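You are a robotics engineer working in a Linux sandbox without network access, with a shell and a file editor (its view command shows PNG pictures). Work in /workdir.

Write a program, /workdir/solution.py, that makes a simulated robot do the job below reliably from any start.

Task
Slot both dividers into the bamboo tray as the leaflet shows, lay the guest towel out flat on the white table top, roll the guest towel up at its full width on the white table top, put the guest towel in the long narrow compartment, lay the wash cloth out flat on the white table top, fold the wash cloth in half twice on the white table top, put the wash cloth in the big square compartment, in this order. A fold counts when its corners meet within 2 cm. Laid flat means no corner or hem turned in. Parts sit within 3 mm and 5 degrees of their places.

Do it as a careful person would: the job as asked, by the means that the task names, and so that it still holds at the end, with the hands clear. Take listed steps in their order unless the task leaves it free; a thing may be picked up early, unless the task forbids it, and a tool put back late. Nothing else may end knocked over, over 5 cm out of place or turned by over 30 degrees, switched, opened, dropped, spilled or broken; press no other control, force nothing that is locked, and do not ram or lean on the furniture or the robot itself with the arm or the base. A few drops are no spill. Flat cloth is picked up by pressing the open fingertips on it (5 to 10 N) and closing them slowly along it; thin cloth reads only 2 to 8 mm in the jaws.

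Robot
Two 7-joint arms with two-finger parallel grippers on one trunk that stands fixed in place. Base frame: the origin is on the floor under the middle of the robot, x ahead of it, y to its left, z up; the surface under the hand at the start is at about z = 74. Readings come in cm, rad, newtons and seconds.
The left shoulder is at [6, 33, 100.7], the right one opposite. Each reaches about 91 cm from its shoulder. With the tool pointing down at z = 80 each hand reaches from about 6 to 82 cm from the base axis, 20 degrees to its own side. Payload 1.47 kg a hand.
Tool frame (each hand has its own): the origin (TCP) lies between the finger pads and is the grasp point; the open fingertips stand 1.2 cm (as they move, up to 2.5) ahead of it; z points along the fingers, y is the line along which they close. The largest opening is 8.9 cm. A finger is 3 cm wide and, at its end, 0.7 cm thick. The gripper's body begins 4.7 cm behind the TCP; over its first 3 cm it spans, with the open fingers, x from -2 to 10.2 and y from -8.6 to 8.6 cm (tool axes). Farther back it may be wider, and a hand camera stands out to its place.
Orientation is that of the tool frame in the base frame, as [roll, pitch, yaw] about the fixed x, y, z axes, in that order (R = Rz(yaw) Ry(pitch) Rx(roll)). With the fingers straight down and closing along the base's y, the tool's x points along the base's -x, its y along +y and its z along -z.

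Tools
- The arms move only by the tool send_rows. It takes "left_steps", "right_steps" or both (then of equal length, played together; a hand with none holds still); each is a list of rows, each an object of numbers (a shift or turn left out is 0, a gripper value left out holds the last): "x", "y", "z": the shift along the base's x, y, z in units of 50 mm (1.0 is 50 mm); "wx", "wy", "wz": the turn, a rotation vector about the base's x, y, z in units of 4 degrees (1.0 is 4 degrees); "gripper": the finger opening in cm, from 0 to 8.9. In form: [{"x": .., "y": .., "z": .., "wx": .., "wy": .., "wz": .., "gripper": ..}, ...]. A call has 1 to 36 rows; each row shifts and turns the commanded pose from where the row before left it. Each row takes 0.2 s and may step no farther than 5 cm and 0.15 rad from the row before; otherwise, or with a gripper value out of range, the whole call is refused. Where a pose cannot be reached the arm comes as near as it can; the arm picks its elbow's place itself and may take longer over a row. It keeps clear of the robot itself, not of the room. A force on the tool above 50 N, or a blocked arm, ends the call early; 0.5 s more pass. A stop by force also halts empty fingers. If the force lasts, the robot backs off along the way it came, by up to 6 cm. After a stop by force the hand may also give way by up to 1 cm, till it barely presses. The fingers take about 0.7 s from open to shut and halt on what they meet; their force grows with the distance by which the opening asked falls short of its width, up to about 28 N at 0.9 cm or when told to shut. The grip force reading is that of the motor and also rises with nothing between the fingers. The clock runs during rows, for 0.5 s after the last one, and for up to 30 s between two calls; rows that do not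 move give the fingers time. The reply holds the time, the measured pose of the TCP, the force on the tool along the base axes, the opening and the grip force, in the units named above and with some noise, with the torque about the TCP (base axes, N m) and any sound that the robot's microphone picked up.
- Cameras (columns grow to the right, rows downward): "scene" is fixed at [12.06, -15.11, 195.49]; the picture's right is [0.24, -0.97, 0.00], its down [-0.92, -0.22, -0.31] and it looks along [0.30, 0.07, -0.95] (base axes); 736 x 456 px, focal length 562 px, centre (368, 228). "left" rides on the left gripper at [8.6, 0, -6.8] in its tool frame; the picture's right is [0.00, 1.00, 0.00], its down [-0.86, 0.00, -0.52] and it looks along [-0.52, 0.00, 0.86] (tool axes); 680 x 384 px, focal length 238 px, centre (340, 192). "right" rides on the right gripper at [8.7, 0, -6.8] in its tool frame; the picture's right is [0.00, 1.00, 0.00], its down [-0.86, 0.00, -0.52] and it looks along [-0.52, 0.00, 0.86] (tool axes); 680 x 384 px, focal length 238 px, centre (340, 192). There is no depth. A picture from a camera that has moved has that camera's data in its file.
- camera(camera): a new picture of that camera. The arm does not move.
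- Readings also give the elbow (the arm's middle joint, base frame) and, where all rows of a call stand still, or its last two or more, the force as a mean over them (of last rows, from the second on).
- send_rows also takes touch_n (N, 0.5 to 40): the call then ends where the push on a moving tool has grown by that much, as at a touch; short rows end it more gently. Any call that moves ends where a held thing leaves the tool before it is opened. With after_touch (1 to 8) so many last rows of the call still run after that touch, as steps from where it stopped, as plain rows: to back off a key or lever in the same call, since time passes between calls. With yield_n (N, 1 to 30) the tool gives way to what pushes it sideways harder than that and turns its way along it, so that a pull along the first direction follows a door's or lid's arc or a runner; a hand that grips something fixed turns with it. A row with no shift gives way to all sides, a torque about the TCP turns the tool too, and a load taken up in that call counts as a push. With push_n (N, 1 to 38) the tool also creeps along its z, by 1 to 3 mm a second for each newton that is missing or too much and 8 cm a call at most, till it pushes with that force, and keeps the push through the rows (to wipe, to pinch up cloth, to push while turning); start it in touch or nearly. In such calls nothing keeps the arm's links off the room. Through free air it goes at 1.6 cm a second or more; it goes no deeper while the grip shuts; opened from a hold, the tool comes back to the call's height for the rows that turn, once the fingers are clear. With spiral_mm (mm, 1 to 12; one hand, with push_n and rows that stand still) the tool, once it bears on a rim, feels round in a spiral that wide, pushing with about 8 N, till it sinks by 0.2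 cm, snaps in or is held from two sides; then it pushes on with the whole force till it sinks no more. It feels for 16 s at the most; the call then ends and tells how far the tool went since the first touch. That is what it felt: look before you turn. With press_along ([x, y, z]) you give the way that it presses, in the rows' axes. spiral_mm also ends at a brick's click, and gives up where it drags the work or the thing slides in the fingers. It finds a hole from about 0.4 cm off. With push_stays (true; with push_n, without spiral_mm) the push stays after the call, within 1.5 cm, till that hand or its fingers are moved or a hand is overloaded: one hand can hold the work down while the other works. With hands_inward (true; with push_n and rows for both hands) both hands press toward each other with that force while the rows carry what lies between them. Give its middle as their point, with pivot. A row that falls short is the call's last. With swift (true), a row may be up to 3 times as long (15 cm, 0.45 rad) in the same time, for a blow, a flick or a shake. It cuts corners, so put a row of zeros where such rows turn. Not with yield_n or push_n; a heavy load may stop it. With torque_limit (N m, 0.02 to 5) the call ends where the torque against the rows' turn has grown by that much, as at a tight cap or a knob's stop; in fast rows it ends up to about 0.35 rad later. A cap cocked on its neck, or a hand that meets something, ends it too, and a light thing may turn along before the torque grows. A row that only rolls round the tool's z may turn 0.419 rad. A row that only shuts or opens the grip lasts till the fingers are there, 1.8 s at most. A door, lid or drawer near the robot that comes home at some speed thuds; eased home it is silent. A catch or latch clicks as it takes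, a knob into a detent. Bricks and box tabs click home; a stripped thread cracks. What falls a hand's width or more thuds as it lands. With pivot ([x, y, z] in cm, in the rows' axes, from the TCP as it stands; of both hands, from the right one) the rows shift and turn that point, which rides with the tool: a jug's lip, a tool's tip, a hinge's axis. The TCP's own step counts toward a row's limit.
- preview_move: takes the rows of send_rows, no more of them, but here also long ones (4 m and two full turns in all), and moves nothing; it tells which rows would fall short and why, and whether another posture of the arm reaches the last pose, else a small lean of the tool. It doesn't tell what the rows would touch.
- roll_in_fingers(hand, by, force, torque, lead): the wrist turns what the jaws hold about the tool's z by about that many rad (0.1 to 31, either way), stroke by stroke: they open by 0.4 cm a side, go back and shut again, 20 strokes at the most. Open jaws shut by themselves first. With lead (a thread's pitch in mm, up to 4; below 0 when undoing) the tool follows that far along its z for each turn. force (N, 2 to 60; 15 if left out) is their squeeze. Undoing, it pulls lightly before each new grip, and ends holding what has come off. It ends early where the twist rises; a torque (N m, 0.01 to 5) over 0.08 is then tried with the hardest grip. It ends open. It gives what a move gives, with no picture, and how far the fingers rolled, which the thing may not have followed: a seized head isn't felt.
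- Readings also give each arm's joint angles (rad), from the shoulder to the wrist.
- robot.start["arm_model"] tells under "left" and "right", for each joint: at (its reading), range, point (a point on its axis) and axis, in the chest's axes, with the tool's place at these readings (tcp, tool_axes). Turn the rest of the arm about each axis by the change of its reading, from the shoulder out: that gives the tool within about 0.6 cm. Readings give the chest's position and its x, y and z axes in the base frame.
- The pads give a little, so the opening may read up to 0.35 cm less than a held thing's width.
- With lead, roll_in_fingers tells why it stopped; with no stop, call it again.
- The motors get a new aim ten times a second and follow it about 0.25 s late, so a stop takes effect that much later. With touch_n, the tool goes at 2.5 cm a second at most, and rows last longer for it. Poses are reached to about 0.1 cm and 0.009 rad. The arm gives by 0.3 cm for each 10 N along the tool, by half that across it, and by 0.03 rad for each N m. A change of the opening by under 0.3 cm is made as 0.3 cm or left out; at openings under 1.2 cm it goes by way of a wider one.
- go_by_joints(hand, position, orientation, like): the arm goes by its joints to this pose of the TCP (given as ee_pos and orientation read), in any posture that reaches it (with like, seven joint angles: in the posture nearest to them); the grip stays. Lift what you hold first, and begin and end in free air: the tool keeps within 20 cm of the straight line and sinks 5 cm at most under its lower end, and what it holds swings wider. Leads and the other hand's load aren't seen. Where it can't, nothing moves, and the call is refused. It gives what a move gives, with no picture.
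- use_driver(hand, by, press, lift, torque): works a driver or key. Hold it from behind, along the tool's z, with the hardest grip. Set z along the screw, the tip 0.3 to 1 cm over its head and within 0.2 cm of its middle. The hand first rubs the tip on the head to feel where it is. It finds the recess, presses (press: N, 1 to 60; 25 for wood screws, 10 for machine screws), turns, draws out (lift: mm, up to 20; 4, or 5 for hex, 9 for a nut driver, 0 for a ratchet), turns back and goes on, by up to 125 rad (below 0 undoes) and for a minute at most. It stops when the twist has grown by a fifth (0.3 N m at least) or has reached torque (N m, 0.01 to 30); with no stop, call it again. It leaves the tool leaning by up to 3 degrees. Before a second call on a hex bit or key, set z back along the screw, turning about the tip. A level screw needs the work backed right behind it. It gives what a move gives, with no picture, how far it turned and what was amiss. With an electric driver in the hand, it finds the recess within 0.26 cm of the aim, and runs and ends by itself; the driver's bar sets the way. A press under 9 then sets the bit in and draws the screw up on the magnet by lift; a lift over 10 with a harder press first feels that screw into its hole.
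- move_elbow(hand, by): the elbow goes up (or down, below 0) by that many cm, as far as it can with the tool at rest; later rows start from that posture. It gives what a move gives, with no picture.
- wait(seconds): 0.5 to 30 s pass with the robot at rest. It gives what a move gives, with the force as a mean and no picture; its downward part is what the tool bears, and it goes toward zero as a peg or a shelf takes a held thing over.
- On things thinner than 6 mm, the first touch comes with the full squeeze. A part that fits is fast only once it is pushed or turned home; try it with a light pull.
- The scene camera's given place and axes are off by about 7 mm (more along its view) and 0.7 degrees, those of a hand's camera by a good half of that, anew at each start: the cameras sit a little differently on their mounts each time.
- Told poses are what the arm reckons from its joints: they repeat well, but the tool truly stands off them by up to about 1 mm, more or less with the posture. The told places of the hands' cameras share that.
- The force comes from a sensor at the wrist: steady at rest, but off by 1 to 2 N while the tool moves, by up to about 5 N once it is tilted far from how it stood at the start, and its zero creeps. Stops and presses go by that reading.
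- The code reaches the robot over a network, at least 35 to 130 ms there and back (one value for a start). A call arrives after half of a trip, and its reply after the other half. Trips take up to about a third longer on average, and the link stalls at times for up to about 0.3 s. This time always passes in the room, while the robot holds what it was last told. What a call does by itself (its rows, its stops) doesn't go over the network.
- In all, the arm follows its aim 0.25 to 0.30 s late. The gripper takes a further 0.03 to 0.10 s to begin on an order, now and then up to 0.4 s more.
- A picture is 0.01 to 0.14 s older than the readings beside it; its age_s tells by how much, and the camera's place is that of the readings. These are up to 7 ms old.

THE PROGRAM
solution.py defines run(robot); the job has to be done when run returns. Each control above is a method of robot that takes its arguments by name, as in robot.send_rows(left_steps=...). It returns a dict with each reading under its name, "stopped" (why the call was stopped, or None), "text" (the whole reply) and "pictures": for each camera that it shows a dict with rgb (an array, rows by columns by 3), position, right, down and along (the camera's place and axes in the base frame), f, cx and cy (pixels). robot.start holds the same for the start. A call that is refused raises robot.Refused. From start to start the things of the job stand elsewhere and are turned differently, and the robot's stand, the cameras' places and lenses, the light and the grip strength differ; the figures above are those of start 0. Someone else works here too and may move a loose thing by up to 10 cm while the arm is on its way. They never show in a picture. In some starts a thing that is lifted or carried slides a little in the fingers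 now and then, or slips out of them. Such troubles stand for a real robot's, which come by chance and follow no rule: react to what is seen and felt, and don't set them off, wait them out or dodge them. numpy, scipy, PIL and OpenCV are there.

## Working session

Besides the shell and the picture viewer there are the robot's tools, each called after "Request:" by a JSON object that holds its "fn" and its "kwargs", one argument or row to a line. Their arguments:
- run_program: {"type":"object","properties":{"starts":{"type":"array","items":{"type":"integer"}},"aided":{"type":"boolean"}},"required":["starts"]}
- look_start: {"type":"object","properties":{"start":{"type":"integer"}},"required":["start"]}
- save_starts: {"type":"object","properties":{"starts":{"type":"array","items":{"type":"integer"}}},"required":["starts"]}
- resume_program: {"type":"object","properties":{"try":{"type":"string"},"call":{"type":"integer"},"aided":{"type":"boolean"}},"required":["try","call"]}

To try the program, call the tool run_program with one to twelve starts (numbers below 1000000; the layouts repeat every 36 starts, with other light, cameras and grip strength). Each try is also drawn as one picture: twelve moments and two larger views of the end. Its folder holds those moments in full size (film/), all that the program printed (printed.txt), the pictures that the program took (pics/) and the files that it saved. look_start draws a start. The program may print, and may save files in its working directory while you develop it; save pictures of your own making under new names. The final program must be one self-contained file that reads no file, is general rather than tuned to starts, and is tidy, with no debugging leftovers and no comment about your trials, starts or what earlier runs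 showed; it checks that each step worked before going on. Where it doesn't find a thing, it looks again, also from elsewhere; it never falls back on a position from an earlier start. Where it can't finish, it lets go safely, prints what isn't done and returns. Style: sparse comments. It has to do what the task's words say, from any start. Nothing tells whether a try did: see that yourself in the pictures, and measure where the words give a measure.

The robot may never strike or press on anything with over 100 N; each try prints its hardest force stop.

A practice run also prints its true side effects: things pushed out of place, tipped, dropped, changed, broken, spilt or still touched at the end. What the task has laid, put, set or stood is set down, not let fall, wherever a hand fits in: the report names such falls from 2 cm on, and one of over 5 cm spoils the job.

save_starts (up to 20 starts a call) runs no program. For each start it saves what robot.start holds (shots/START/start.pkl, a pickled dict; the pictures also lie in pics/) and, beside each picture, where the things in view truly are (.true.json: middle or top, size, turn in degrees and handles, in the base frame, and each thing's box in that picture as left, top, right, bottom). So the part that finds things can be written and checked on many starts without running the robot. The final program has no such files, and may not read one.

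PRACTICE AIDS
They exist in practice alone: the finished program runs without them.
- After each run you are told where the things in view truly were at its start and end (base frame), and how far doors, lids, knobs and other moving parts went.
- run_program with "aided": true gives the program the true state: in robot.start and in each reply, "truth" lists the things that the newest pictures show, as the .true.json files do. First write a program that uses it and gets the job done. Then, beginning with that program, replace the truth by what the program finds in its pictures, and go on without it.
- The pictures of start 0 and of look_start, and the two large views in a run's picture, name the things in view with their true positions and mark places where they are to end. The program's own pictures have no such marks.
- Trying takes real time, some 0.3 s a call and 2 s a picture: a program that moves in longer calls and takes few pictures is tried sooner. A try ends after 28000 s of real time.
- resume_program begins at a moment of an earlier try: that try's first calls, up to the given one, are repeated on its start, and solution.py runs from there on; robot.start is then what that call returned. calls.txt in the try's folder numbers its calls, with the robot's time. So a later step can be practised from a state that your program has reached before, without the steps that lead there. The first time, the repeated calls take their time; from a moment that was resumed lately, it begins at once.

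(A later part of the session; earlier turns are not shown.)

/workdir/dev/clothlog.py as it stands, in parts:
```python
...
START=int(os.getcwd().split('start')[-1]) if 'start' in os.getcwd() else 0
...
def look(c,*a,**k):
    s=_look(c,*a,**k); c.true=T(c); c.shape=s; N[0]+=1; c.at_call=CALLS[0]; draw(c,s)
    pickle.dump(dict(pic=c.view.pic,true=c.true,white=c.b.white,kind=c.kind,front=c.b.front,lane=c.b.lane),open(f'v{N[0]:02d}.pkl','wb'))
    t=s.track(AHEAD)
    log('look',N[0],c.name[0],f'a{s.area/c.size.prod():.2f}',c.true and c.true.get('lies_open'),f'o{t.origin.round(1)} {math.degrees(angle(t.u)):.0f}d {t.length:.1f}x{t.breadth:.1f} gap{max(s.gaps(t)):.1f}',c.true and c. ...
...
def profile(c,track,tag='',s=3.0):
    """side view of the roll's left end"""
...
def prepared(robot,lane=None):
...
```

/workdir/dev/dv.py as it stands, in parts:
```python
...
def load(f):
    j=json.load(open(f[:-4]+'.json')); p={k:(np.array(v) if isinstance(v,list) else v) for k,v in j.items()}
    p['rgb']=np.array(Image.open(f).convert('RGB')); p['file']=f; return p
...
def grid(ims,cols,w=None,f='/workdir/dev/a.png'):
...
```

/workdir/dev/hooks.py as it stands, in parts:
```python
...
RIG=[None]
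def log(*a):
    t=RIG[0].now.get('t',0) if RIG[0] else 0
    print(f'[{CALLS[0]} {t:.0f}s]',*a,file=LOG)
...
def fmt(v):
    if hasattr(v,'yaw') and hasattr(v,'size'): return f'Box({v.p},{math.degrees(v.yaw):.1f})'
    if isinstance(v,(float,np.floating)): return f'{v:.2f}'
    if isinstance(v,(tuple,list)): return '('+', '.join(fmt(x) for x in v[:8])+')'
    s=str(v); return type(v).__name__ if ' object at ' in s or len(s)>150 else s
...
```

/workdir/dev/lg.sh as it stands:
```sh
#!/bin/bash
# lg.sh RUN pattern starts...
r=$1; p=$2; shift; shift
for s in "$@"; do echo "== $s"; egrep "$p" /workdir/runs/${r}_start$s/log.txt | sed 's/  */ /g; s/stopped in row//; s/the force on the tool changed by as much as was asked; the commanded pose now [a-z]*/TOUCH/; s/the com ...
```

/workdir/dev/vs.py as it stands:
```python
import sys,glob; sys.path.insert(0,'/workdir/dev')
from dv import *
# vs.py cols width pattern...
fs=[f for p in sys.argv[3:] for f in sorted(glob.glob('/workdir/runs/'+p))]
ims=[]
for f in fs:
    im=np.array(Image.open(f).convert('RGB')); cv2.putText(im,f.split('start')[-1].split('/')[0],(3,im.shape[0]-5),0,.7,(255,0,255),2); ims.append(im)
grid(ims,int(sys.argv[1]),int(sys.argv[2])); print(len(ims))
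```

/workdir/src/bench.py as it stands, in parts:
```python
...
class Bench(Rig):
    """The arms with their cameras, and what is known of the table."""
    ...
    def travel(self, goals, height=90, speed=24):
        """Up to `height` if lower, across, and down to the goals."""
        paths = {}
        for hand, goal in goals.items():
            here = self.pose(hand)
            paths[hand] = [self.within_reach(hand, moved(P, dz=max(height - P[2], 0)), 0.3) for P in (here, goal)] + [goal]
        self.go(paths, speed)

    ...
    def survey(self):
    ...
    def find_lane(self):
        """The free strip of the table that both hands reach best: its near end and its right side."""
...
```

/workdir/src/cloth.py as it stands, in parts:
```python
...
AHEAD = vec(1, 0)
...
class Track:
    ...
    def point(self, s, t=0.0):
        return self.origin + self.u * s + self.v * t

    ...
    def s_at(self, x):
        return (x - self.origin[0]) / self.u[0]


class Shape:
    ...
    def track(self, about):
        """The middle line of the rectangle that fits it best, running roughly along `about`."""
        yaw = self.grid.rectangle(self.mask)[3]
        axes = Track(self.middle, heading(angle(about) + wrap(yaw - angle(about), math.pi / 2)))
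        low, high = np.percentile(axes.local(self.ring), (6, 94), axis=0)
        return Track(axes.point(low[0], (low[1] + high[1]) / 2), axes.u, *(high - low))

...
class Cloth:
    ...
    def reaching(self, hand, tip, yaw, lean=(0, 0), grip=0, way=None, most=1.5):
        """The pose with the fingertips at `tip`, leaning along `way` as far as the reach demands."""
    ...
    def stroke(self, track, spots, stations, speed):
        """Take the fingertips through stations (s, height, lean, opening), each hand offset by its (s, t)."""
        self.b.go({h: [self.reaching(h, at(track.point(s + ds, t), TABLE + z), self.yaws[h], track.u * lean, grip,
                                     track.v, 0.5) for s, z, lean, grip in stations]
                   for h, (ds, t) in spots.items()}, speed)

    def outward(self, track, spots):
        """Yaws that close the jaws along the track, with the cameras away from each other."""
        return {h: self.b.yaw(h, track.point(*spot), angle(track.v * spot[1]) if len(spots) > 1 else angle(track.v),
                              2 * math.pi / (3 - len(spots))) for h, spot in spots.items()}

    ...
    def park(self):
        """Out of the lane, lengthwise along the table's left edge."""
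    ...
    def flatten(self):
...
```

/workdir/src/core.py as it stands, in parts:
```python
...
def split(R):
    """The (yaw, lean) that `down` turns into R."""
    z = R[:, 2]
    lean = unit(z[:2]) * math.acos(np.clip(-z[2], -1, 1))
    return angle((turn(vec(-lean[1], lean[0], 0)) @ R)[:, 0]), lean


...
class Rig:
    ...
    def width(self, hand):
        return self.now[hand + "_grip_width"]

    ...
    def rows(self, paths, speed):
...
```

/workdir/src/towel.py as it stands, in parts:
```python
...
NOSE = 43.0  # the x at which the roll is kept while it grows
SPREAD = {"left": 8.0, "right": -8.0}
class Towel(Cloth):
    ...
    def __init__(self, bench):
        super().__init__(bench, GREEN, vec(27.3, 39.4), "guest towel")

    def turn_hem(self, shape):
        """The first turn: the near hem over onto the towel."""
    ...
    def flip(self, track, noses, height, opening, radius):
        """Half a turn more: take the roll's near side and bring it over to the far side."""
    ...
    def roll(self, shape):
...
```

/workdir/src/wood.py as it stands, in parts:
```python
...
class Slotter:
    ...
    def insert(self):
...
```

```bash
cd /workdir; cat runs/033_start0/log.txt | cut -c1-400; tail -3 runs/033_start0/calls.txt; python3 dev/vs.py 2 450 '033_start0/v*.png'
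cat > solution.py <<'E'
import sys; sys.path[:0]=['/workdir/dev']
from clothlog import *
_m=Towel.measure
def measure(c,*a):
    r=_m(c,*a); log('measure',fmt(list(r[1].values())),fmt(list(r[2].values())),c.widths); profile(c,r[0]); return r
Towel.measure=measure
def run(robot):
    b=prepared(robot,4.6); calibrated(b,'033_start0')
    try:
        towel=Towel(b); towel.place=vec(55,18)
        towel.roll(towel.look()); t=towel.look().track(AHEAD); profile(towel,t,'end'); print('OK')
    except (Failed,Slipped) as e: print('FAILED',e); log('FAILED',e)
E
cat >> dev/clothlog.py <<'E'
def calibrated(b,run):
    import glob
    for f in sorted(glob.glob(f'/workdir/runs/{run}/v*.pkl')):
        d=pickle.load(open(f,'rb'))
        if np.abs(d['pic']['right']-pickle.load(open(f,'rb'))['pic']['right']).max()==0 and 'mount' in d: b.mount,b.white,b.front,b.lane,b.near,b.left,b.tray=d['mount'],d['white'],d['front'],d['lane'],d['near'],d['left'],d['tray']; return
E
sed -i "s/front=c.b.front,lane=c.b.lane)/front=c.b.front,lane=c.b.lane,mount=c.b.mount,near=c.b.near,left=c.b.left,tray=c.b.tray)/" dev/clothlog.py
```

```text
[12 319s] [np.float64(0.02359876740592523), np.float64(0.004646647966958032), np.float64(-0.019116404774006012), np.float64(0.002427457432121383), np.float64(-0.0016190131627261141), np.float64(0.003622055887658087)] {'right': array([0.06, 0.08], dtype=float32)}
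[16 326s] look 1 g a0.72 0.7 o[33.5 15.3] 29d 33.2x27.3 gap7.0 77.2
[20 342s] pinch [('3@0.4', 1.2, 0.01), ('2@0.2', 0.68, 0.01)]
[23 348s] pull_taut -> 22.94 ('(49.93)', [1.2, 0.64])
[26 361s] lay -> None ('(22.94, True)', [5.0, 5.04])
[30 369s] look 2 g a1.02 0.99 o[35.8 18.2] 0d 39.5x27.6 gap0.7 75.3
[30 369s] FLAT
216 368.2 s send_rows
217 369.0 s send_rows
218 369.1 s camera
2
```

View /workdir/dev/a.png

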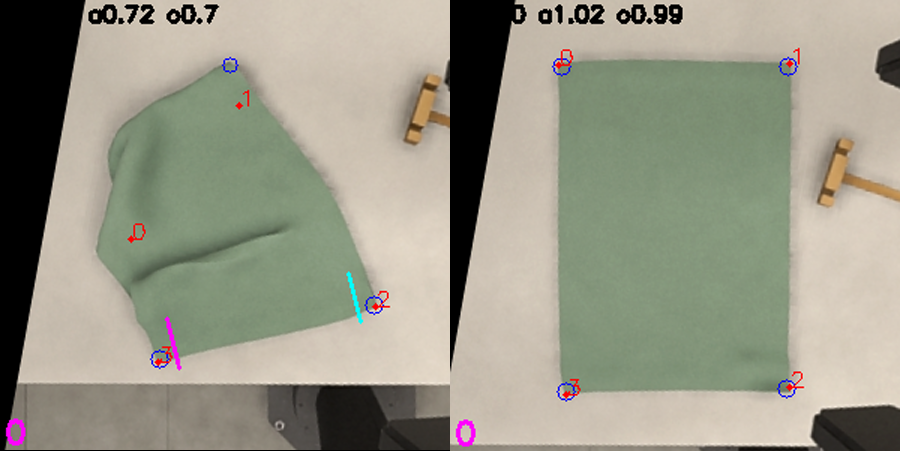

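Request:
{"fn": "resume_program", "kwargs": {
  "try": "runs/033_start0",
  "call": 218,
  "aided": true
}}

```text
start 0: the program ran to its end; ended at 583 s after 85 calls; force stops 0; side effects: none; picture: runs/034_start0/film.png
truly, at the start (base frame, cm): bamboo tray middle [51.0, -46.8, 76.2], turned 173.0 degrees; long divider middle [62.0, -7.1, 76.9], turned -108.0 degrees; short divider middle [57.7, -5.6, 76.9], turned -108.0 degrees; guest towel middle [42.9, 31.3, 76.1], its own corners [[31.7, 27.8, 74.5], [45.3, 20.8, 76.9], [54.7, 21.0, 74.8], [34.2, 34.5, 78.6]], 29% lying open; white table top top [64.0, -5.0, 74.0], turned -90.0 degrees; long narrow compartment top [61.0, -47.9, 74.6], turned 173.0 degrees; wash cloth middle [69.7, 21.9, 76.0], its own corners [[74.3, 9.0, 74.3], [72.3, 23.0, 74.3], [72.8, 32.5, 74.3], [59.4, 19.0, 74.8]], 32% lying open; big square compartment top [46.8, -39.7, 74.6], turned 173.0 degrees; divider rack middle [59.8, -7.1, 74.9], turned -108.0 degrees; leaflet middle [84.8, -44.9, 87.3], turned -91.0 degrees
truly, at the end (base frame, cm): bamboo tray middle [51.1, -46.6, 76.2], turned 174.0 degrees; long divider middle [55.8, -47.1, 77.1], turned -96.0 degrees; short divider middle [45.8, -49.8, 77.1], turned 173.0 degrees; guest towel middle [46.7, 18.5, 75.8], its own corners [[41.4, 32.1, 76.2], [42.4, 5.2, 76.4], [44.7, 4.8, 75.1], [46.7, 31.3, 76.2]], 25% lying open; white table top top [64.0, -5.0, 74.0], turned -90.0 degrees; long narrow compartment top [61.1, -47.7, 74.6], turned 174.0 degrees; wash cloth middle [73.7, 51.7, 75.8], its own corners [[86.5, 52.0, 74.7], [73.9, 54.1, 74.3], [63.2, 56.8, 74.3], [77.6, 42.8, 75.0]], 30% lying open; big square compartment top [46.9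, -39.5, 74.6], turned 174.0 degrees
OK
```

```bash
cd /workdir; W=150 dev/lg.sh 034 '.' 0; python3 dev/vs.py 5 380 '034_start0/v0[2-6]*.png' '034_start0/p0*.png'
```

```text
== 0
[4 372s] look 1 g a1.01 0.99 o[35.8 18.1] 0d 39.4x27.5 gap0.8 75.3
[8 389s] pinch [('l', 0.44, 0.01), ('r', 0.44, 0.01)]
[18 406s] look 2 g a0.81 0.8 o[42. 18.] 0d 31.3x27.6 gap0.6 75.7
[18 406s] measure (0.17, 0.37) (31.27, 31.31) [0.44, 0.44]
[34 452s] look 3 g a0.71 0.7 o[42.9 18.] -0d 27.3x27.6 gap0.7 76.7
[34 452s] measure (0.32, 0.39) (27.16, 27.20) [0.72, 0.72]
[50 492s] look 4 g a0.57 0.57 o[44.2 18.3] 0d 22.0x28.4 gap1.5 78.3
[50 492s] measure (0.97, 0.25) (21.39, 22.05) [1.28, 1.56]
[64 526s] look 5 g a0.44 0.43 o[43.2 18.2] 6d 17.2x28.2 gap1.6 78.7
[64 526s] measure (0.20, 0.85) (16.20, 17.20) [0.88, 0.48]
[73 557s] pinch [('l', 0.52, 0.01), ('r', 0.68, 0.01)]
[75 562s] STOP {} left hand out of reach, approached as far as the arm can (([41.37, 26.08, 80.92]), ([0. , -0.2, -0.1])) (([41.86, 9.95, 81.27]), ([0
[80 572s] look 6 g a0.25 0.25 o[41.2 18.4] 5d 9.9x29.0 gap1.5 78.1
10
```

View /workdir/dev/a.png

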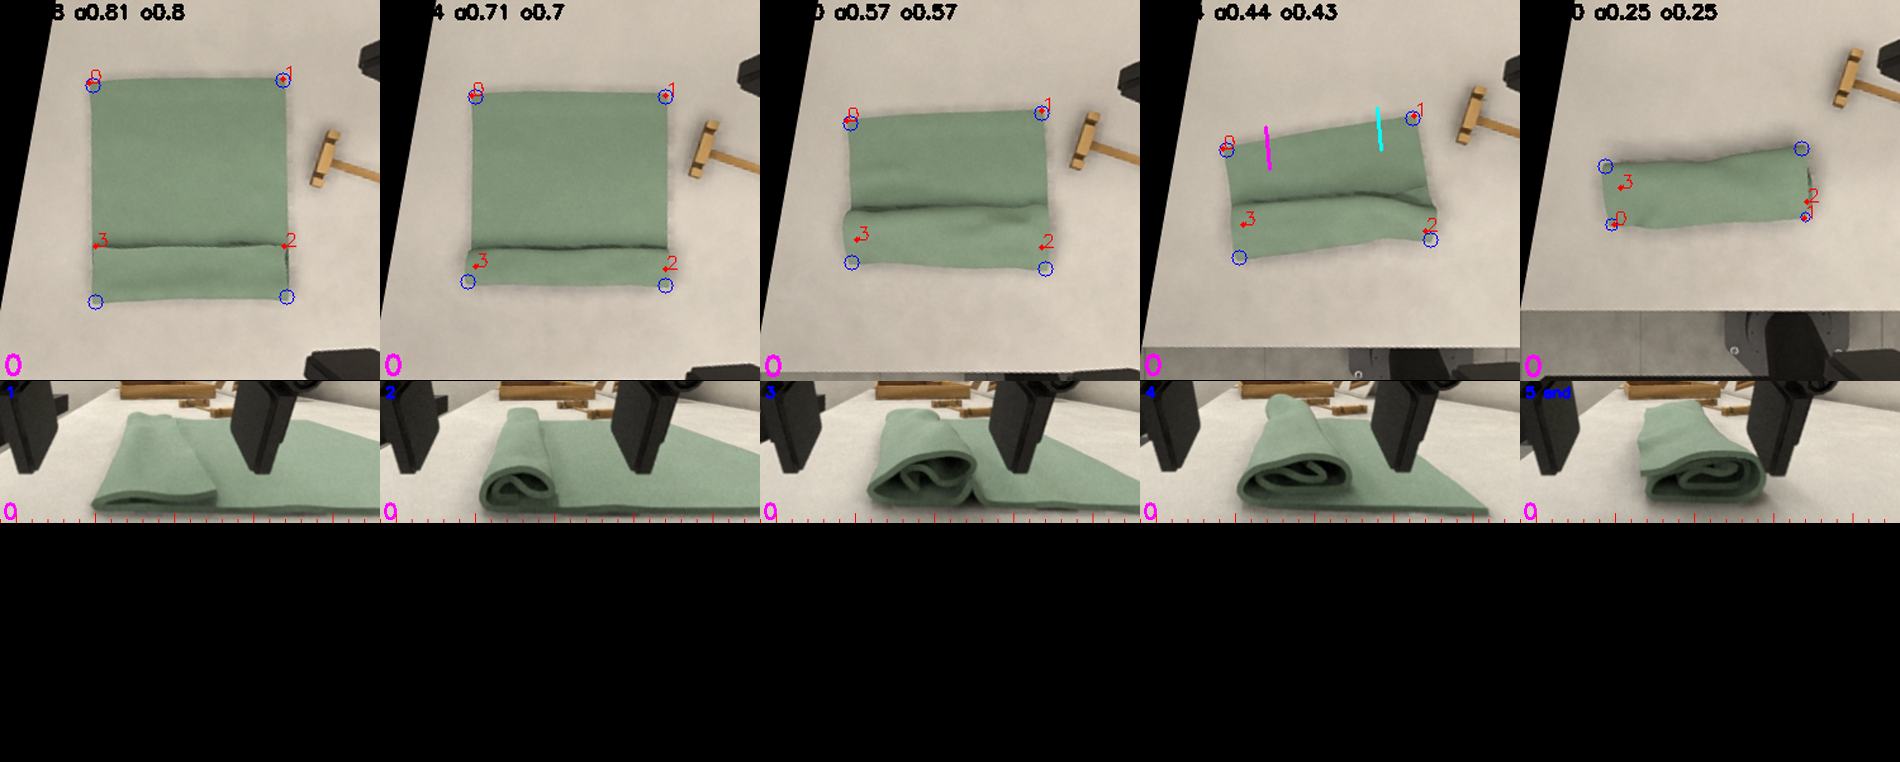

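```bash
cd /workdir; sed -i 's/vec(27.3, 39.4)/vec(27.6, 39.6)/' src/towel.py; cat > solution.py <<'E'
import sys; sys.path[:0]=['/workdir/dev']
from clothlog import *
def whole(c,track,noses,w,h,l0,l1,thick,adv=0.0,out=(0.6,0.0)):
    b=c.b; spots={k:(noses[k],t) for k,t in SPREAD.items()}; c.yaws=c.outward(track,spots)
    g=min(w*math.cos(l0)+h*math.sin(l0)*0.6+1.2,8.0)
    def jaws(s,z,gap,grip,l): return s+gap/2*math.cos(l),z+gap/2*math.sin(l),l,grip
    b.travel({k:c.reaching(k,at(track.point(*sp),TABLE+10),c.yaws[k],track.u*l0,g) for k,sp in spots.items()},90)
    z0=0.15+0.7*math.sin(l0)
    st=[jaws(-1.5,6,g,g,l0),jaws(-1,z0,g,g,l0),jaws(0.2,z0,g,g,l0)]
    for gg in np.linspace(g,thick,5)[1:]: st.append(jaws(0.2+(g-gg)*0.5,z0,gg,gg,l0))
    c.stroke(track,spots,st+st[-1:],12); c.widths=[b.width(k) for k in HANDS]
    nose=np.mean(list(noses.values())); s0=st[-1][0]+nose; spots={k:(0,t) for k,t in SPREAD.items()}
    s1=min(track.s_at(NOSE+2.2),s0+adv)
    z1=0.9+(thick/2+0.7)*math.sin(l1)
    c.stroke(track,spots,[((s0+s1)/2-.3,z1+.5,0,thick),(s1-.5,z1,-l1,thick),(s1,z1,-l1,thick)],7)
    o=thick+1.2
    c.stroke(track,spots,[(s1+out[0],z1+.3,-l1,o)]*2+[(s1+out[0]+2.5,z1+.8+out[1],-l1,o)],6)
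    c.stroke(track,spots,[(s1+5,z1+3,-l1/2,o),(s1+4,9,0,3)],12)
    c.place=track.point(s1+track.length/2-3)
V=(START//36)%12
def run(robot):
    b=Bench(robot); RIG[0]=b
    try:
        b.survey(); b.find_lane()
        c,wash=Towel(b),Cloth(b,YELLOW,vec(26,26),'wash cloth')
        wash.park()
        shape=c.flatten(); log('FLAT')
        c.TILT=0.6 if V in (0,1) else 0.7
        c.turn_hem(shape)
        for n in range(7):
            h=min(1.5+n*1.0,3.2+0.2*n); w=4.8+0.3*(n-1)
            track,noses,hems=c.measure(h,AHEAD); log('measure',fmt(list(noses.values())),fmt(list(hems.values())),c.widths)
            if n: profile(c,track,f'{track.length:.0f}')
            if track.length<17.5 or n==6: break
            if n==0: c.flip(track,noses,1.5,4,4.8)
            elif V==0: c.flip(track,noses,1.5+.3*n,3.2,3.8)
            elif V==1: c.flip(track,noses,1.5+.5*n,4.5,3.0)
            elif V==2: c.flip(track,noses,1.5+.3*n,3.2,4.6)
            elif V==3: c.flip(track,noses,2+.5*n,5.5,2.0)
            elif V==4: whole(c,track,noses,w,h,.55,.7,1.8+.3*n)
            elif V==5: whole(c,track,noses,w,h,.55,.7,0.8+.3*n)
            elif V==6: whole(c,track,noses,w,h,.7,.75,1.8+.3*n,adv=1.5)
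            elif V==7: whole(c,track,noses,w,h,.3,.75,1.2+.3*n,adv=1.5)
        print('OK')
    except (Failed,Slipped) as e: print('FAILED',e); log('FAILED',e)
E
```

```text
(no output)
```

Request:
{"fn": "run_program", "kwargs": {
  "starts": [454,490,526,562,598,634,670,706],
  "aided": true
}}

```text
start 454: the program ran to its end; ended at 413 s after 169 calls; force stops 0; side effects: none; picture: runs/035_start454/film.png
truly, at the start (base frame, cm): bamboo tray middle [51.4, -50.9, 76.2], turned 3.0 degrees; long divider middle [77.6, -14.1, 76.5], turned 86.0 degrees; short divider middle [61.6, -17.9, 76.9], turned -112.0 degrees; guest towel middle [43.4, 24.2, 76.2], its own corners [[32.5, 20.1, 74.5], [42.8, 14.6, 76.3], [56.6, 14.9, 74.5], [34.7, 26.4, 79.3]], 28% lying open; white table top top [64.0, -15.0, 74.0], turned -90.0 degrees; long narrow compartment top [41.3, -51.4, 74.6], turned 3.0 degrees; wash cloth middle [71.6, 15.8, 75.9], its own corners [[78.6, 4.5, 74.3], [73.8, 17.3, 74.3], [71.9, 26.9, 74.3], [61.3, 10.7, 74.8]], 32% lying open; big square compartment top [56.8, -57.1, 74.6], turned 3.0 degrees; divider rack middle [63.6, -19.5, 74.9], turned -112.0 degrees
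truly, at the end (base frame, cm): bamboo tray middle [51.4, -50.9, 76.2], turned 3.0 degrees; long divider middle [77.6, -14.1, 76.5], turned 86.0 degrees; short divider middle [61.6, -17.9, 76.9], turned -112.0 degrees; guest towel middle [48.2, 19.5, 75.4], its own corners [[45.0, 31.4, 75.5], [48.4, 6.2, 75.0], [60.1, 6.9, 74.3], [57.2, 34.2, 74.3]], 40% lying open; white table top top [64.0, -15.0, 74.0], turned -90.0 degrees; long narrow compartment top [41.3, -51.4, 74.6], turned 3.0 degrees; wash cloth middle [72.6, 46.8, 75.8], its own corners [[84.1, 52.8, 74.5], [71.9, 49.1, 74.3], [62.0, 49.1, 74.3], [74.9, 35.4, 74.8]], 31% lying open; big square compartment top [56.8, -57.1, 74.6], turned 3.0 degrees
OK

start 490: the program ran to its end; ended at 457 s after 177 calls; force stops 0; side effects: none; picture: runs/035_start490/film.png
truly, at the start (base frame, cm): bamboo tray middle [51.4, -50.9, 76.2], turned 3.0 degrees; long divider middle [77.6, -14.1, 76.5], turned 86.0 degrees; short divider middle [61.6, -17.9, 76.9], turned -112.0 degrees; guest towel middle [43.4, 24.2, 76.2], its own corners [[32.5, 20.1, 74.5], [42.8, 14.6, 76.3], [56.6, 14.9, 74.5], [34.7, 26.4, 79.3]], 28% lying open; white table top top [64.0, -15.0, 74.0], turned -90.0 degrees; long narrow compartment top [41.3, -51.4, 74.6], turned 3.0 degrees; wash cloth middle [71.6, 15.8, 75.9], its own corners [[78.6, 4.5, 74.3], [73.8, 17.3, 74.3], [71.9, 26.9, 74.3], [61.3, 10.7, 74.8]], 32% lying open; big square compartment top [56.8, -57.1, 74.6], turned 3.0 degrees; divider rack middle [63.6, -19.5, 74.9], turned -112.0 degrees
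truly, at the end (base frame, cm): bamboo tray middle [51.4, -50.9, 76.2], turned 3.0 degrees; long divider middle [77.6, -14.1, 76.5], turned 86.0 degrees; short divider middle [61.6, -17.9, 76.9], turned -112.0 degrees; guest towel middle [49.0, 17.7, 75.3], its own corners [[51.1, 30.9, 75.7], [45.7, 5.1, 75.5], [57.2, 2.1, 74.3], [61.4, 29.4, 74.3]], 42% lying open; white table top top [64.0, -15.0, 74.0], turned -90.0 degrees; long narrow compartment top [41.3, -51.4, 74.6], turned 3.0 degrees; wash cloth middle [73.3, 45.5, 75.7], its own corners [[86.3, 41.9, 76.7], [74.8, 48.3, 74.3], [67.3, 54.9, 74.4], [68.6, 33.7, 74.7]], 35% lying open; big square compartment top [56.8, -57.1, 74.6], turned 3.0 degrees
OK

start 526: the program ran to its end; ended at 481 s after 177 calls; force stops 0; side effects: none; picture: runs/035_start526/film.png
truly, at the start (base frame, cm): bamboo tray middle [51.4, -50.9, 76.2], turned 3.0 degrees; long divider middle [77.6, -14.1, 76.5], turned 86.0 degrees; short divider middle [61.6, -17.9, 76.9], turned -112.0 degrees; guest towel middle [43.4, 24.2, 76.2], its own corners [[32.5, 20.1, 74.5], [42.8, 14.6, 76.3], [56.6, 14.9, 74.5], [34.7, 26.4, 79.3]], 28% lying open; white table top top [64.0, -15.0, 74.0], turned -90.0 degrees; long narrow compartment top [41.3, -51.4, 74.6], turned 3.0 degrees; wash cloth middle [71.6, 15.8, 75.9], its own corners [[78.6, 4.5, 74.3], [73.8, 17.3, 74.3], [71.9, 26.9, 74.3], [61.3, 10.7, 74.8]], 32% lying open; big square compartment top [56.8, -57.1, 74.6], turned 3.0 degrees; divider rack middle [63.6, -19.5, 74.9], turned -112.0 degrees
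truly, at the end (base frame, cm): bamboo tray middle [51.4, -50.9, 76.2], turned 3.0 degrees; long divider middle [77.6, -14.1, 76.5], turned 86.0 degrees; short divider middle [61.6, -17.9, 76.9], turned -112.0 degrees; guest towel middle [47.8, 16.9, 75.6], its own corners [[50.3, -0.1, 74.3], [59.7, 25.6, 74.3], [49.3, 31.6, 74.9], [43.3, 6.3, 76.8]], 34% lying open; long narrow compartment top [41.3, -51.4, 74.6], turned 3.0 degrees; wash cloth middle [49.7, 43.8, 75.1], its own corners [[37.1, 37.5, 74.3], [48.6, 47.9, 74.3], [45.6, 36.2, 75.0], [63.7, 33.3, 74.3]], 48% lying open; big square compartment top [56.8, -57.1, 74.6], turned 3.0 degrees
OK

start 562: the program ran to its end; ended at 776 s after 269 calls; force stops 0; side effects: none; picture: runs/035_start562/film.png
truly, at the start (base frame, cm): bamboo tray middle [51.4, -50.9, 76.2], turned 3.0 degrees; long divider middle [77.6, -14.1, 76.5], turned 86.0 degrees; short divider middle [61.6, -17.9, 76.9], turned -112.0 degrees; guest towel middle [43.4, 24.2, 76.2], its own corners [[32.5, 20.1, 74.5], [42.8, 14.6, 76.3], [56.6, 14.9, 74.5], [34.7, 26.4, 79.3]], 28% lying open; white table top top [64.0, -15.0, 74.0], turned -90.0 degrees; long narrow compartment top [41.3, -51.4, 74.6], turned 3.0 degrees; wash cloth middle [71.6, 15.8, 75.9], its own corners [[78.6, 4.5, 74.3], [73.8, 17.3, 74.3], [71.9, 26.9, 74.3], [61.3, 10.7, 74.8]], 32% lying open; big square compartment top [56.8, -57.1, 74.6], turned 3.0 degrees; divider rack middle [63.6, -19.5, 74.9], turned -112.0 degrees
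truly, at the end (base frame, cm): bamboo tray middle [51.4, -50.9, 76.2], turned 3.0 degrees; long divider middle [77.6, -14.1, 76.5], turned 86.0 degrees; short divider middle [61.6, -17.9, 76.9], turned -112.0 degrees; guest towel middle [54.4, 20.1, 74.4], its own corners [[39.7, 34.0, 74.3], [38.1, 7.6, 74.3], [73.3, 6.2, 74.3], [73.6, 33.8, 75.1]], 92% lying open; white table top top [64.0, -15.0, 74.0], turned -90.0 degrees; long narrow compartment top [41.3, -51.4, 74.6], turned 3.0 degrees; wash cloth middle [73.9, 45.1, 75.6], its own corners [[73.7, 33.1, 74.4], [76.9, 46.4, 74.3], [75.1, 56.5, 75.0], [65.6, 37.7, 74.8]], 37% lying open; big square compartment top [56.8, -57.1, 74.6], turned 3.0 degrees; divider rack middle [63.6, -19.5, 74.9], turned -112.0 degrees
FAILED the guest towel does not lie flat

start 598: the program ran to its end; ended at 756 s after 308 calls; force stops 0; side effects: none; picture: runs/035_start598/film.png
truly, at the start (base frame, cm): bamboo tray middle [51.4, -50.9, 76.2], turned 3.0 degrees; long divider middle [77.6, -14.1, 76.5], turned 86.0 degrees; short divider middle [61.6, -17.9, 76.9], turned -112.0 degrees; guest towel middle [43.4, 24.2, 76.2], its own corners [[32.5, 20.1, 74.5], [42.8, 14.6, 76.3], [56.6, 14.9, 74.5], [34.7, 26.4, 79.3]], 28% lying open; white table top top [64.0, -15.0, 74.0], turned -90.0 degrees; long narrow compartment top [41.3, -51.4, 74.6], turned 3.0 degrees; wash cloth middle [71.6, 15.8, 75.9], its own corners [[78.6, 4.5, 74.3], [73.8, 17.3, 74.3], [71.9, 26.9, 74.3], [61.3, 10.7, 74.8]], 32% lying open; big square compartment top [56.8, -57.1, 74.6], turned 3.0 degrees; divider rack middle [63.6, -19.5, 74.9], turned -112.0 degrees; leaflet middle [81.6, -57.6, 87.3],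 turned -95.0 degrees
truly, at the end (base frame, cm): bamboo tray middle [51.4, -50.9, 76.2], turned 3.0 degrees; long divider middle [77.6, -14.1, 76.5], turned 86.0 degrees; short divider middle [61.6, -17.9, 76.9], turned -112.0 degrees; guest towel middle [62.4, 18.5, 74.9], its own corners [[59.1, 32.8, 75.0], [55.0, 5.9, 75.2], [73.0, 3.6, 74.4], [76.2, 30.9, 74.3]], 52% lying open; white table top top [64.0, -15.0, 74.0], turned -90.0 degrees; long narrow compartment top [41.3, -51.4, 74.6], turned 3.0 degrees; wash cloth middle [44.7, 50.5, 73.9], its own corners [[43.6, 56.8, 62.3], [41.9, 47.0, 74.3], [36.5, 53.8, 74.3], [62.7, 54.0, 74.7]], 43% lying open; big square compartment top [56.8, -57.1, 74.6], turned 3.0 degrees
OK

start 634: the program ran to its end; ended at 373 s after 151 calls; force stops 0; side effects: none; picture: runs/035_start634/film.png
truly, at the start (base frame, cm): bamboo tray middle [51.4, -50.9, 76.2], turned 3.0 degrees; long divider middle [77.6, -14.1, 76.5], turned 86.0 degrees; short divider middle [61.6, -17.9, 76.9], turned -112.0 degrees; guest towel middle [43.4, 24.2, 76.2], its own corners [[32.5, 20.1, 74.5], [42.8, 14.6, 76.3], [56.6, 14.9, 74.5], [34.7, 26.4, 79.3]], 28% lying open; white table top top [64.0, -15.0, 74.0], turned -90.0 degrees; long narrow compartment top [41.3, -51.4, 74.6], turned 3.0 degrees; wash cloth middle [71.6, 15.8, 75.9], its own corners [[78.6, 4.5, 74.3], [73.8, 17.3, 74.3], [71.9, 26.9, 74.3], [61.3, 10.7, 74.8]], 32% lying open; big square compartment top [56.8, -57.1, 74.6], turned 3.0 degrees; divider rack middle [63.6, -19.5, 74.9], turned -112.0 degrees
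truly, at the end (base frame, cm): bamboo tray middle [51.4, -50.9, 76.2], turned 3.0 degrees; long divider middle [77.6, -14.1, 76.5], turned 86.0 degrees; short divider middle [61.6, -17.9, 76.9], turned -112.0 degrees; guest towel middle [51.5, 31.9, 75.5], its own corners [[38.2, 29.9, 74.3], [46.4, 25.1, 74.9], [67.8, 18.8, 74.3], [61.1, 45.5, 74.3]], 48% lying open; long narrow compartment top [41.3, -51.4, 74.6], turned 3.0 degrees; wash cloth middle [73.3, 46.0, 75.8], its own corners [[84.1, 37.5, 76.2], [75.4, 48.3, 74.3], [69.4, 56.7, 74.2], [62.4, 39.2, 75.8]], 34% lying open; big square compartment top [56.8, -57.1, 74.6], turned 3.0 degrees
OK

start 670: the program ran to its end; ended at 542 s after 224 calls; force stops 0; side effects: none; picture: runs/035_start670/film.png
truly, at the start (base frame, cm): bamboo tray middle [51.4, -50.9, 76.2], turned 3.0 degrees; long divider middle [77.6, -14.1, 76.5], turned 86.0 degrees; short divider middle [61.6, -17.9, 76.9], turned -112.0 degrees; guest towel middle [43.4, 24.2, 76.2], its own corners [[32.5, 20.1, 74.5], [42.8, 14.6, 76.3], [56.6, 14.9, 74.5], [34.7, 26.4, 79.3]], 28% lying open; white table top top [64.0, -15.0, 74.0], turned -90.0 degrees; long narrow compartment top [41.3, -51.4, 74.6], turned 3.0 degrees; wash cloth middle [71.6, 15.8, 75.9], its own corners [[78.6, 4.5, 74.3], [73.8, 17.3, 74.3], [71.9, 26.9, 74.3], [61.3, 10.7, 74.8]], 32% lying open; big square compartment top [56.8, -57.1, 74.6], turned 3.0 degrees; divider rack middle [63.6, -19.5, 74.9], turned -112.0 degrees
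truly, at the end (base frame, cm): bamboo tray middle [51.4, -50.9, 76.2], turned 3.0 degrees; long divider middle [77.6, -14.1, 76.5], turned 86.0 degrees; short divider middle [61.6, -17.9, 76.9], turned -112.0 degrees; guest towel middle [62.5, 19.6, 74.7], its own corners [[54.9, 32.9, 74.9], [54.2, 6.3, 75.9], [77.8, 6.1, 74.7], [77.3, 33.7, 74.3]], 63% lying open; white table top top [64.0, -15.0, 74.0], turned -90.0 degrees; long narrow compartment top [41.3, -51.4, 74.6], turned 3.0 degrees; wash cloth middle [73.6, 46.4, 75.7], its own corners [[87.1, 45.9, 74.3], [73.8, 49.0, 74.3], [65.4, 53.8, 74.3], [70.0, 34.9, 74.7]], 33% lying open; big square compartment top [56.8, -57.1, 74.6], turned 3.0 degrees
OK

start 706: the program ran to its end; ended at 553 s after 211 calls; force stops 0; side effects: none; picture: runs/035_start706/film.png
truly, at the start (base frame, cm): bamboo tray middle [51.4, -50.9, 76.2], turned 3.0 degrees; long divider middle [77.6, -14.1, 76.5], turned 86.0 degrees; short divider middle [61.6, -17.9, 76.9], turned -112.0 degrees; guest towel middle [43.4, 24.2, 76.2], its own corners [[32.5, 20.1, 74.5], [42.8, 14.6, 76.3], [56.6, 14.9, 74.5], [34.7, 26.4, 79.3]], 28% lying open; white table top top [64.0, -15.0, 74.0], turned -90.0 degrees; long narrow compartment top [41.3, -51.4, 74.6], turned 3.0 degrees; wash cloth middle [71.6, 15.8, 75.9], its own corners [[78.6, 4.5, 74.3], [73.8, 17.3, 74.3], [71.9, 26.9, 74.3], [61.3, 10.7, 74.8]], 32% lying open; big square compartment top [56.8, -57.1, 74.6], turned 3.0 degrees; divider rack middle [63.6, -19.5, 74.9], turned -112.0 degrees
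truly, at the end (base frame, cm): bamboo tray middle [51.4, -50.9, 76.2], turned 3.0 degrees; long divider middle [77.6, -14.1, 76.5], turned 86.0 degrees; short divider middle [61.6, -17.9, 76.9], turned -112.0 degrees; guest towel middle [52.0, 17.2, 74.8], its own corners [[42.5, 29.2, 74.9], [49.7, 3.2, 74.9], [68.0, 4.6, 74.3], [66.1, 32.3, 74.3]], 63% lying open; white table top top [64.0, -15.0, 74.0], turned -90.0 degrees; long narrow compartment top [41.3, -51.4, 74.6], turned 3.0 degrees; wash cloth middle [73.1, 46.6, 75.8], its own corners [[84.1, 38.9, 75.6], [74.8, 48.6, 74.3], [70.9, 57.0, 74.0], [64.1, 38.1, 74.7]], 33% lying open; big square compartment top [56.8, -57.1, 74.6], turned 3.0 degrees
OK
```

```bash
cd /workdir; W=110 dev/lg.sh 035 'FLAT|FAIL|SLIP|STOP|measure' 454 490 526 562 598 634 670 706; cat > dev/rows.py <<'E'
import sys,glob; sys.path.insert(0,'/workdir/dev')
from dv import *
# rows.py RUN pattern width maxcols [crop x0 x1]: one row per start
run,pat,w,mc=sys.argv[1],sys.argv[2],int(sys.argv[3]),int(sys.argv[4])
ims=[]
dirs=sorted(glob.glob(f'/workdir/runs/{run}_start*'),key=lambda d:int(d.split('start')[-1]))
if len(sys.argv)>5: dirs=[d for d in dirs if d.split('start')[-1] in sys.argv[5:]]
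for d in dirs:
    fs=sorted(glob.glob(d+'/'+pat))[-mc:]; row=[np.array(Image.open(f).convert('RGB')) for f in fs]
    if not row: continue
    cv2.putText(row[0],d.split('start')[-1],(3,row[0].shape[0]-12),0,.7,(255,0,255),2)
    ims+=row+[np.zeros_like(row[0])]*(mc-len(row))
grid(ims,mc,w)
E
python3 dev/rows.py 035 'p0*.png' 300 6
```

```text
== 454
[81 171s] FLAT
[93 206s] measure (0.30, 0.22) (31.45, 31.51) [0.65, 0.68]
[102 238s] measure (0.40, 0.35) (27.20, 27.69) [0.65, 0.46]
[118 283s] measure (0.41, 0.44) (24.21, 24.34) [0.61, 0.49]
[134 322s] measure (0.47, 0.29) (18.44, 19.54) [0.84, 0.46]
[148 360s] measure (0.38, 0.92) (19.56, 19.34) [0.65, 0.42]
[164 403s] measure (0.56, 0.52) (15.55, 15.73) [0.72, 0.8]
== 490
[105 253s] FLAT
[117 287s] measure (0.16, 0.52) (31.46, 31.60) [0.48, 0.32]
[126 322s] measure (0.25, 0.70) (26.74, 26.86) [0.51, 0.64]
[142 360s] measure (0.44, 0.35) (22.22, 22.52) [0.99, 0.72]
[156 404s] measure (0.33, 0.48) (21.21, 21.07) [0.72, 0.88]
[172 447s] measure (0.26, 1.00) (16.60, 16.41) [0.83, 1.04]
== 526
[103 251s] FLAT
[115 289s] measure (0.11, 0.92) (32.78, 32.40) [0.59, 0.59]
[124 323s] measure (0.28, 1.93) (28.24, 28.01) [0.63, 0.44]
[140 375s] measure (0.36, 1.93) (20.98, 20.65) [0.81, 0.81]
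[156 423s] measure (0.33, 1.33) (17.80, 16.86) [0.55, 0.7]
[172 471s] measure (0.27, 2.12) (13.39, 13.42) [0.63, 0.44]
== 562
[269 776s] FAILED the guest towel does not lie flat
== 598
[71 151s] SLIPPED  9 (left hand): the held thing left (([43.36, 33.39, 101.01]), 0.0) (([45.35, 11.53, 101.03]
[196 477s] FLAT
[208 514s] measure (0.46, 0.60) (34.61, 34.27) [0.72, 0.67]
[217 548s] measure (0.30, 0.76) (29.81, 29.84) [0.67, 0.43]
[233 588s] measure (0.84, 0.67) (25.82, 26.00) [2.03, 2.09]
[241 610s] STOP {} left hand out of reach, approached as far as the arm can (([49.3 , 27.57, 77.84]), ([-0.1, 
[242 611s] STOP {} left hand out of reach, approached as far as the arm can (([49.21, 27.42, 77.7]), ([0. , 0.
[243 613s] STOP {} left hand out of reach, approached as far as the arm can (([49.19, 27.37, 77.75]), ([0. , 0
[244 614s] STOP {} left hand out of reach, approached as far as the arm can (([48.7 , 11.37, 83.05]), ([0.4, -
[249 622s] measure (2.89, 0.28) (24.60, 24.92) [2.44, 2.35]
[251 628s] STOP {} left hand out of reach, approached as far as the arm can (([49.06, 27.28, 79.67]), ([0. , -
[265 660s] measure (1.20, 0.30) (22.40, 22.79) [2.75, 2.73]
[287 711s] measure (1.15, 0.37) (21.49, 21.53) [2.99, 2.99]
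[304 749s] measure (0.52, 1.02) (20.46, 20.54) [3.28, 3.28]
== 634
[91 219s] FLAT
[103 258s] measure (2.25, 0.08) (33.19, 33.66) [0.76, 0.68]
[107 280s] STOP {} left hand out of reach, approached as far as the arm can (([38.03, 18.2 , 87.51]), ([0.2, 0
[110 287s] measure (2.38, 0.23) (33.29, 33.58) [0.0, 0.43]
[119 316s] STOP {} left hand out of reach, approached as far as the arm can (([45.97, 33.05, 78.33]), ([0.4, -
[120 318s] STOP {} left hand out of reach, approached as far as the arm can (([46.03, 33.18, 78.32]), ([0. , -
[121 320s] STOP {} left hand out of reach, approached as far as the arm can (([46.02, 33.27, 78.3]), ([0.1, -0
[122 322s] STOP {} left hand out of reach, approached as far as the arm can (([46.14, 16.75, 94.22]), ([0.1, -
[128 332s] STOP {} left hand out of reach, approached as far as the arm can (([44.17, 36.06, 94.3]), ([0.2, 0.
[129 333s] STOP {} left hand out of reach, approached as far as the arm can (([44.12, 36.02, 95.33]), ([0.2, 0
[131 334s] measure (8.06, 5.64) (19.64, 19.66) [1.12, 1.12]
[133 339s] STOP {} left hand out of reach, approached as far as the arm can (([44.16, 36.13, 95.33]), ([0.1, 0
[134 340s] STOP {} left hand out of reach, approached as far as the arm can (([44.09, 36.32, 95.21]), ([0.2, 0
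[136 341s] STOP {} left hand out of reach, approached as far as the arm can (([44.12, 36.51, 95.21]), ([0.2, 0
[137 343s] STOP {} left hand out of reach, approached as far as the arm can (([44.1 , 36.59, 95.21]), ([0.4, 0
[138 344s] STOP {} left hand out of reach, approached as far as the arm can (([44.15, 36.78, 95.2]), ([0. , 0.
[140 360s] STOP {} left hand out of reach, approached as far as the arm can (([43.32, 46.64, 88.23]), ([0.6, 0
[141 360s] STOP {} left hand out of reach, approached as far as the arm can (([43.23, 46.76, 88.23]), ([0.3, 0
[142 361s] STOP {} left hand out of reach, approached as far as the arm can (([43.34, 46.82, 88.14]), ([0.4, 0
[143 364s] STOP {} left hand out of reach, approached as far as the arm can (([42.95, 44.89, 94.9]), ([0.3, 0.
[144 365s] STOP {} left hand out of reach, approached as far as the arm can (([42.65, 44.01, 96.36]), ([0. , 0
[146 366s] measure (6.80, 8.20) (12.59, 12.58) [6.65, 6.6]
[148 372s] STOP {} left hand out of reach, approached as far as the arm can (([42.67, 44.1 , 96.37]), ([0.4, 0
[149 372s] STOP {} left hand out of reach, approached as far as the arm can (([42.62, 44.18, 96.3]), ([0.4, 0.
[151 373s] STOP {} left hand out of reach, approached as far as the arm can (([42.6 , 44.27, 96.29]), ([0.4, 0
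== 670
[103 245s] FLAT
[115 282s] measure (0.27, 0.14) (31.42, 31.71) [0.68, 0.68]
[124 310s] measure (1.21, 0.25) (25.40, 26.21) [1.04, 0.47]
[140 350s] measure (1.30, 0.20) (24.78, 24.94) [2.08, 2.08]
[156 389s] measure (0.99, 0.16) (24.36, 24.43) [2.39, 2.39]
[178 438s] measure (1.41, 0.40) (23.92, 24.04) [2.73, 2.68]
[199 486s] measure (0.98, 0.21) (24.06, 23.99) [3.04, 3.04]
[220 535s] measure (0.96, 0.30) (23.88, 23.89) [3.33, 3.28]
== 706
[105 252s] FLAT
[117 289s] measure (0.19, 0.31) (31.45, 31.60) [0.68, 0.68]
[126 324s] measure (0.37, 0.37) (26.95, 27.41) [0.65, 0.65]
[142 364s] measure (0.63, 0.47) (24.75, 24.54) [1.59, 1.84]
[158 413s] measure (0.41, 3.17) (25.22, 24.83) [1.89, 1.89]
[174 458s] measure (0.47, 3.96) (25.57, 25.43) [2.13, 2.0]
[190 506s] measure (0.50, 3.06) (25.65, 25.52) [2.35, 2.27]
[206 542s] measure (0.55, 2.54) (25.65, 25.43) [2.67, 2.73]
```

View /workdir/dev/a.png

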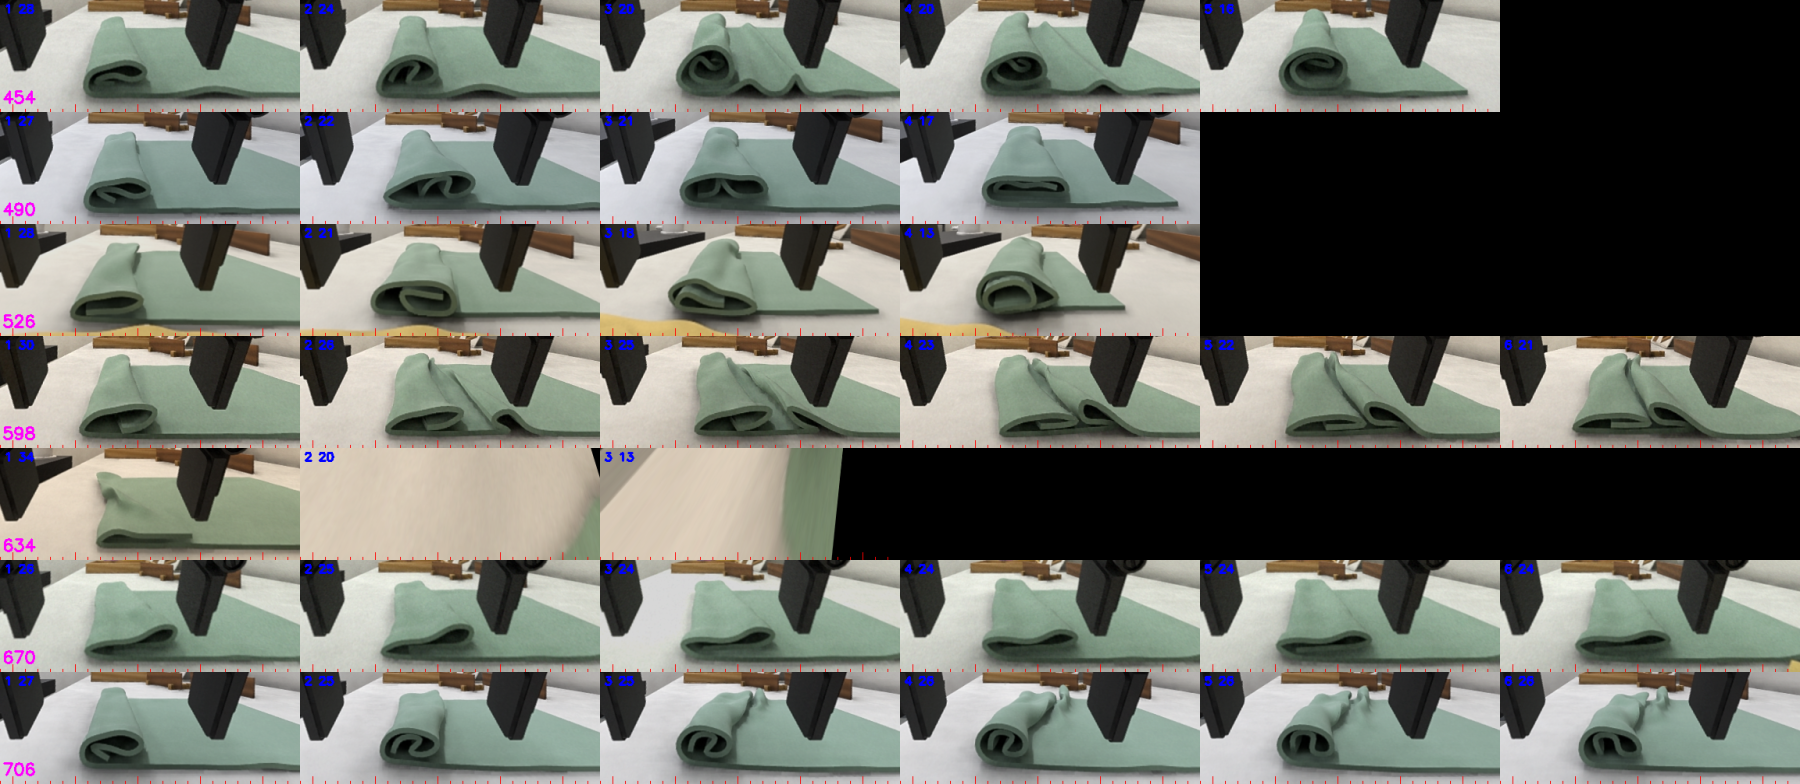

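```bash
cd /workdir; python3 - <<'E'
import sys,glob; sys.path.insert(0,'/workdir/dev')
from dv import *
ims=[]
for s,n in ((454,3),(490,5),(526,5),(634,4),(670,5),(706,5),(598,11),(562,16)):
    for f in sorted(glob.glob(f'/workdir/runs/035_start{s}/v*g.png'))[:n]:
        im=np.array(Image.open(f).convert('RGB')); cv2.putText(im,str(s),(3,im.shape[0]-5),0,.7,(255,0,255),2); ims.append(im)
grid(ims,9,215)
E
W=100 dev/lg.sh 035 'look.* g|pull|SLIP|FLAT' 562 | awk '{printf "%s ",$0; if(/pull|SLIP/)print ""}' | sed 's/(.(49.93).,//; s/pull_taut//' | cut -c1-170
```

```text
== 562 [31 47s] look 1 w a0.35 0.32 o[62.1 19.5] -22d 19.9x16.6 gap6.9 79.6 [40 68s] look 2 w a0.39 0.37 o[65.9 39.3] 33d 16.1x20.5 gap3.9 79.8 [49 82s] look 3 g a0.28 0.
[63 120s] look 4 g a0.84 0.84 o[34.4 18.4] 24d 36.3x27.9 gap5.5 77.1 [70 146s]  -> 24.63 ('(50.27)', [0.82, 0.61]) 
[77 166s] look 5 g a0.93 0.92 o[35.3 20.2] 6d 38.2x27.8 gap5.3 75.9 [84 189s]  -> 24.09 ('(50.27)', [0.82, 0.65]) 
[91 207s] look 6 g a0.94 0.94 o[44.3 30.2] -16d 39.4x27.7 gap6.0 76.7 [98 226s]  -> 22.88 ('(50.27)', [0.75, 0.61]) 
[105 242s] look 7 g a1.00 0.99 o[36.2 20.3] 0d 39.1x27.8 gap1.0 75.3 [112 268s]  -> 22.19 ('(50.27)', [0.75, 0.71]) 
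[119 288s] look 8 g a1.00 0.99 o[36.1 20.3] 0d 39.3x27.9 gap0.9 75.1 [126 315s]  -> 22.54 ('(50.27)', [1.19, 0.75]) 
[133 336s] look 9 g a0.93 0.93 o[40.5 20.6] -1d 36.4x27.7 gap0.6 76.9 [140 362s]  -> 23.71 ('(50.27)', [0.68, 0.51]) 
[147 381s] look 10 g a1.00 1.0 o[36.3 20.4] 1d 39.2x27.8 gap0.8 75.0 [154 408s]  -> 22.72 ('(50.27)', [0.68, 0.68]) 
[161 429s] look 11 g a1.00 1.0 o[36.3 19.8] 2d 39.3x27.8 gap0.8 75.1 [168 456s]  -> 22.53 ('(50.27)', [0.65, 0.48]) 
[175 476s] look 12 g a1.00 1.0 o[39.7 21.2] -2d 39.6x27.7 gap1.1 75.1 [182 499s]  -> 22.96 ('(50.27)', [0.75, 0.71]) 
[189 518s] look 13 g a1.01 1.0 o[35.8 20.2] -1d 39.5x27.9 gap0.8 75.2 [196 545s]  -> 22.48 ('(50.27)', [0.71, 0.44]) 
[203 566s] look 14 g a1.00 1.0 o[36.2 20.5] 3d 39.4x27.8 gap0.9 75.3 [210 593s]  -> 22.46 ('(50.27)', [0.65, 0.61]) 
[217 613s] look 15 g a1.01 1.0 o[40.1 20.6] -1d 39.6x27.7 gap0.7 75.0 [224 634s]  -> 23.34 ('(50.27)', [0.65, 0.51]) 
[231 653s] look 16 g a1.00 1.0 o[37. 20.] 2d 39.3x27.8 gap0.5 75.3 [238 676s]  -> 23.09 ('(50.27)', [0.54, 0.54]) 
[245 697s] look 17 g a1.00 1.0 o[36.4 20.4] 2d 39.3x27.8 gap0.6 75.3 [252 724s]  -> 23.12 ('(50.27)', [0.51, 0.48]) 
[259 743s] look 18 g a0.96 0.96 o[40.8 21.3] -2d 37.8x27.8 gap0.7 75.2 [266 764s]  -> 23.61 ('(50.27)', [1.6, 0.61]) 
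```

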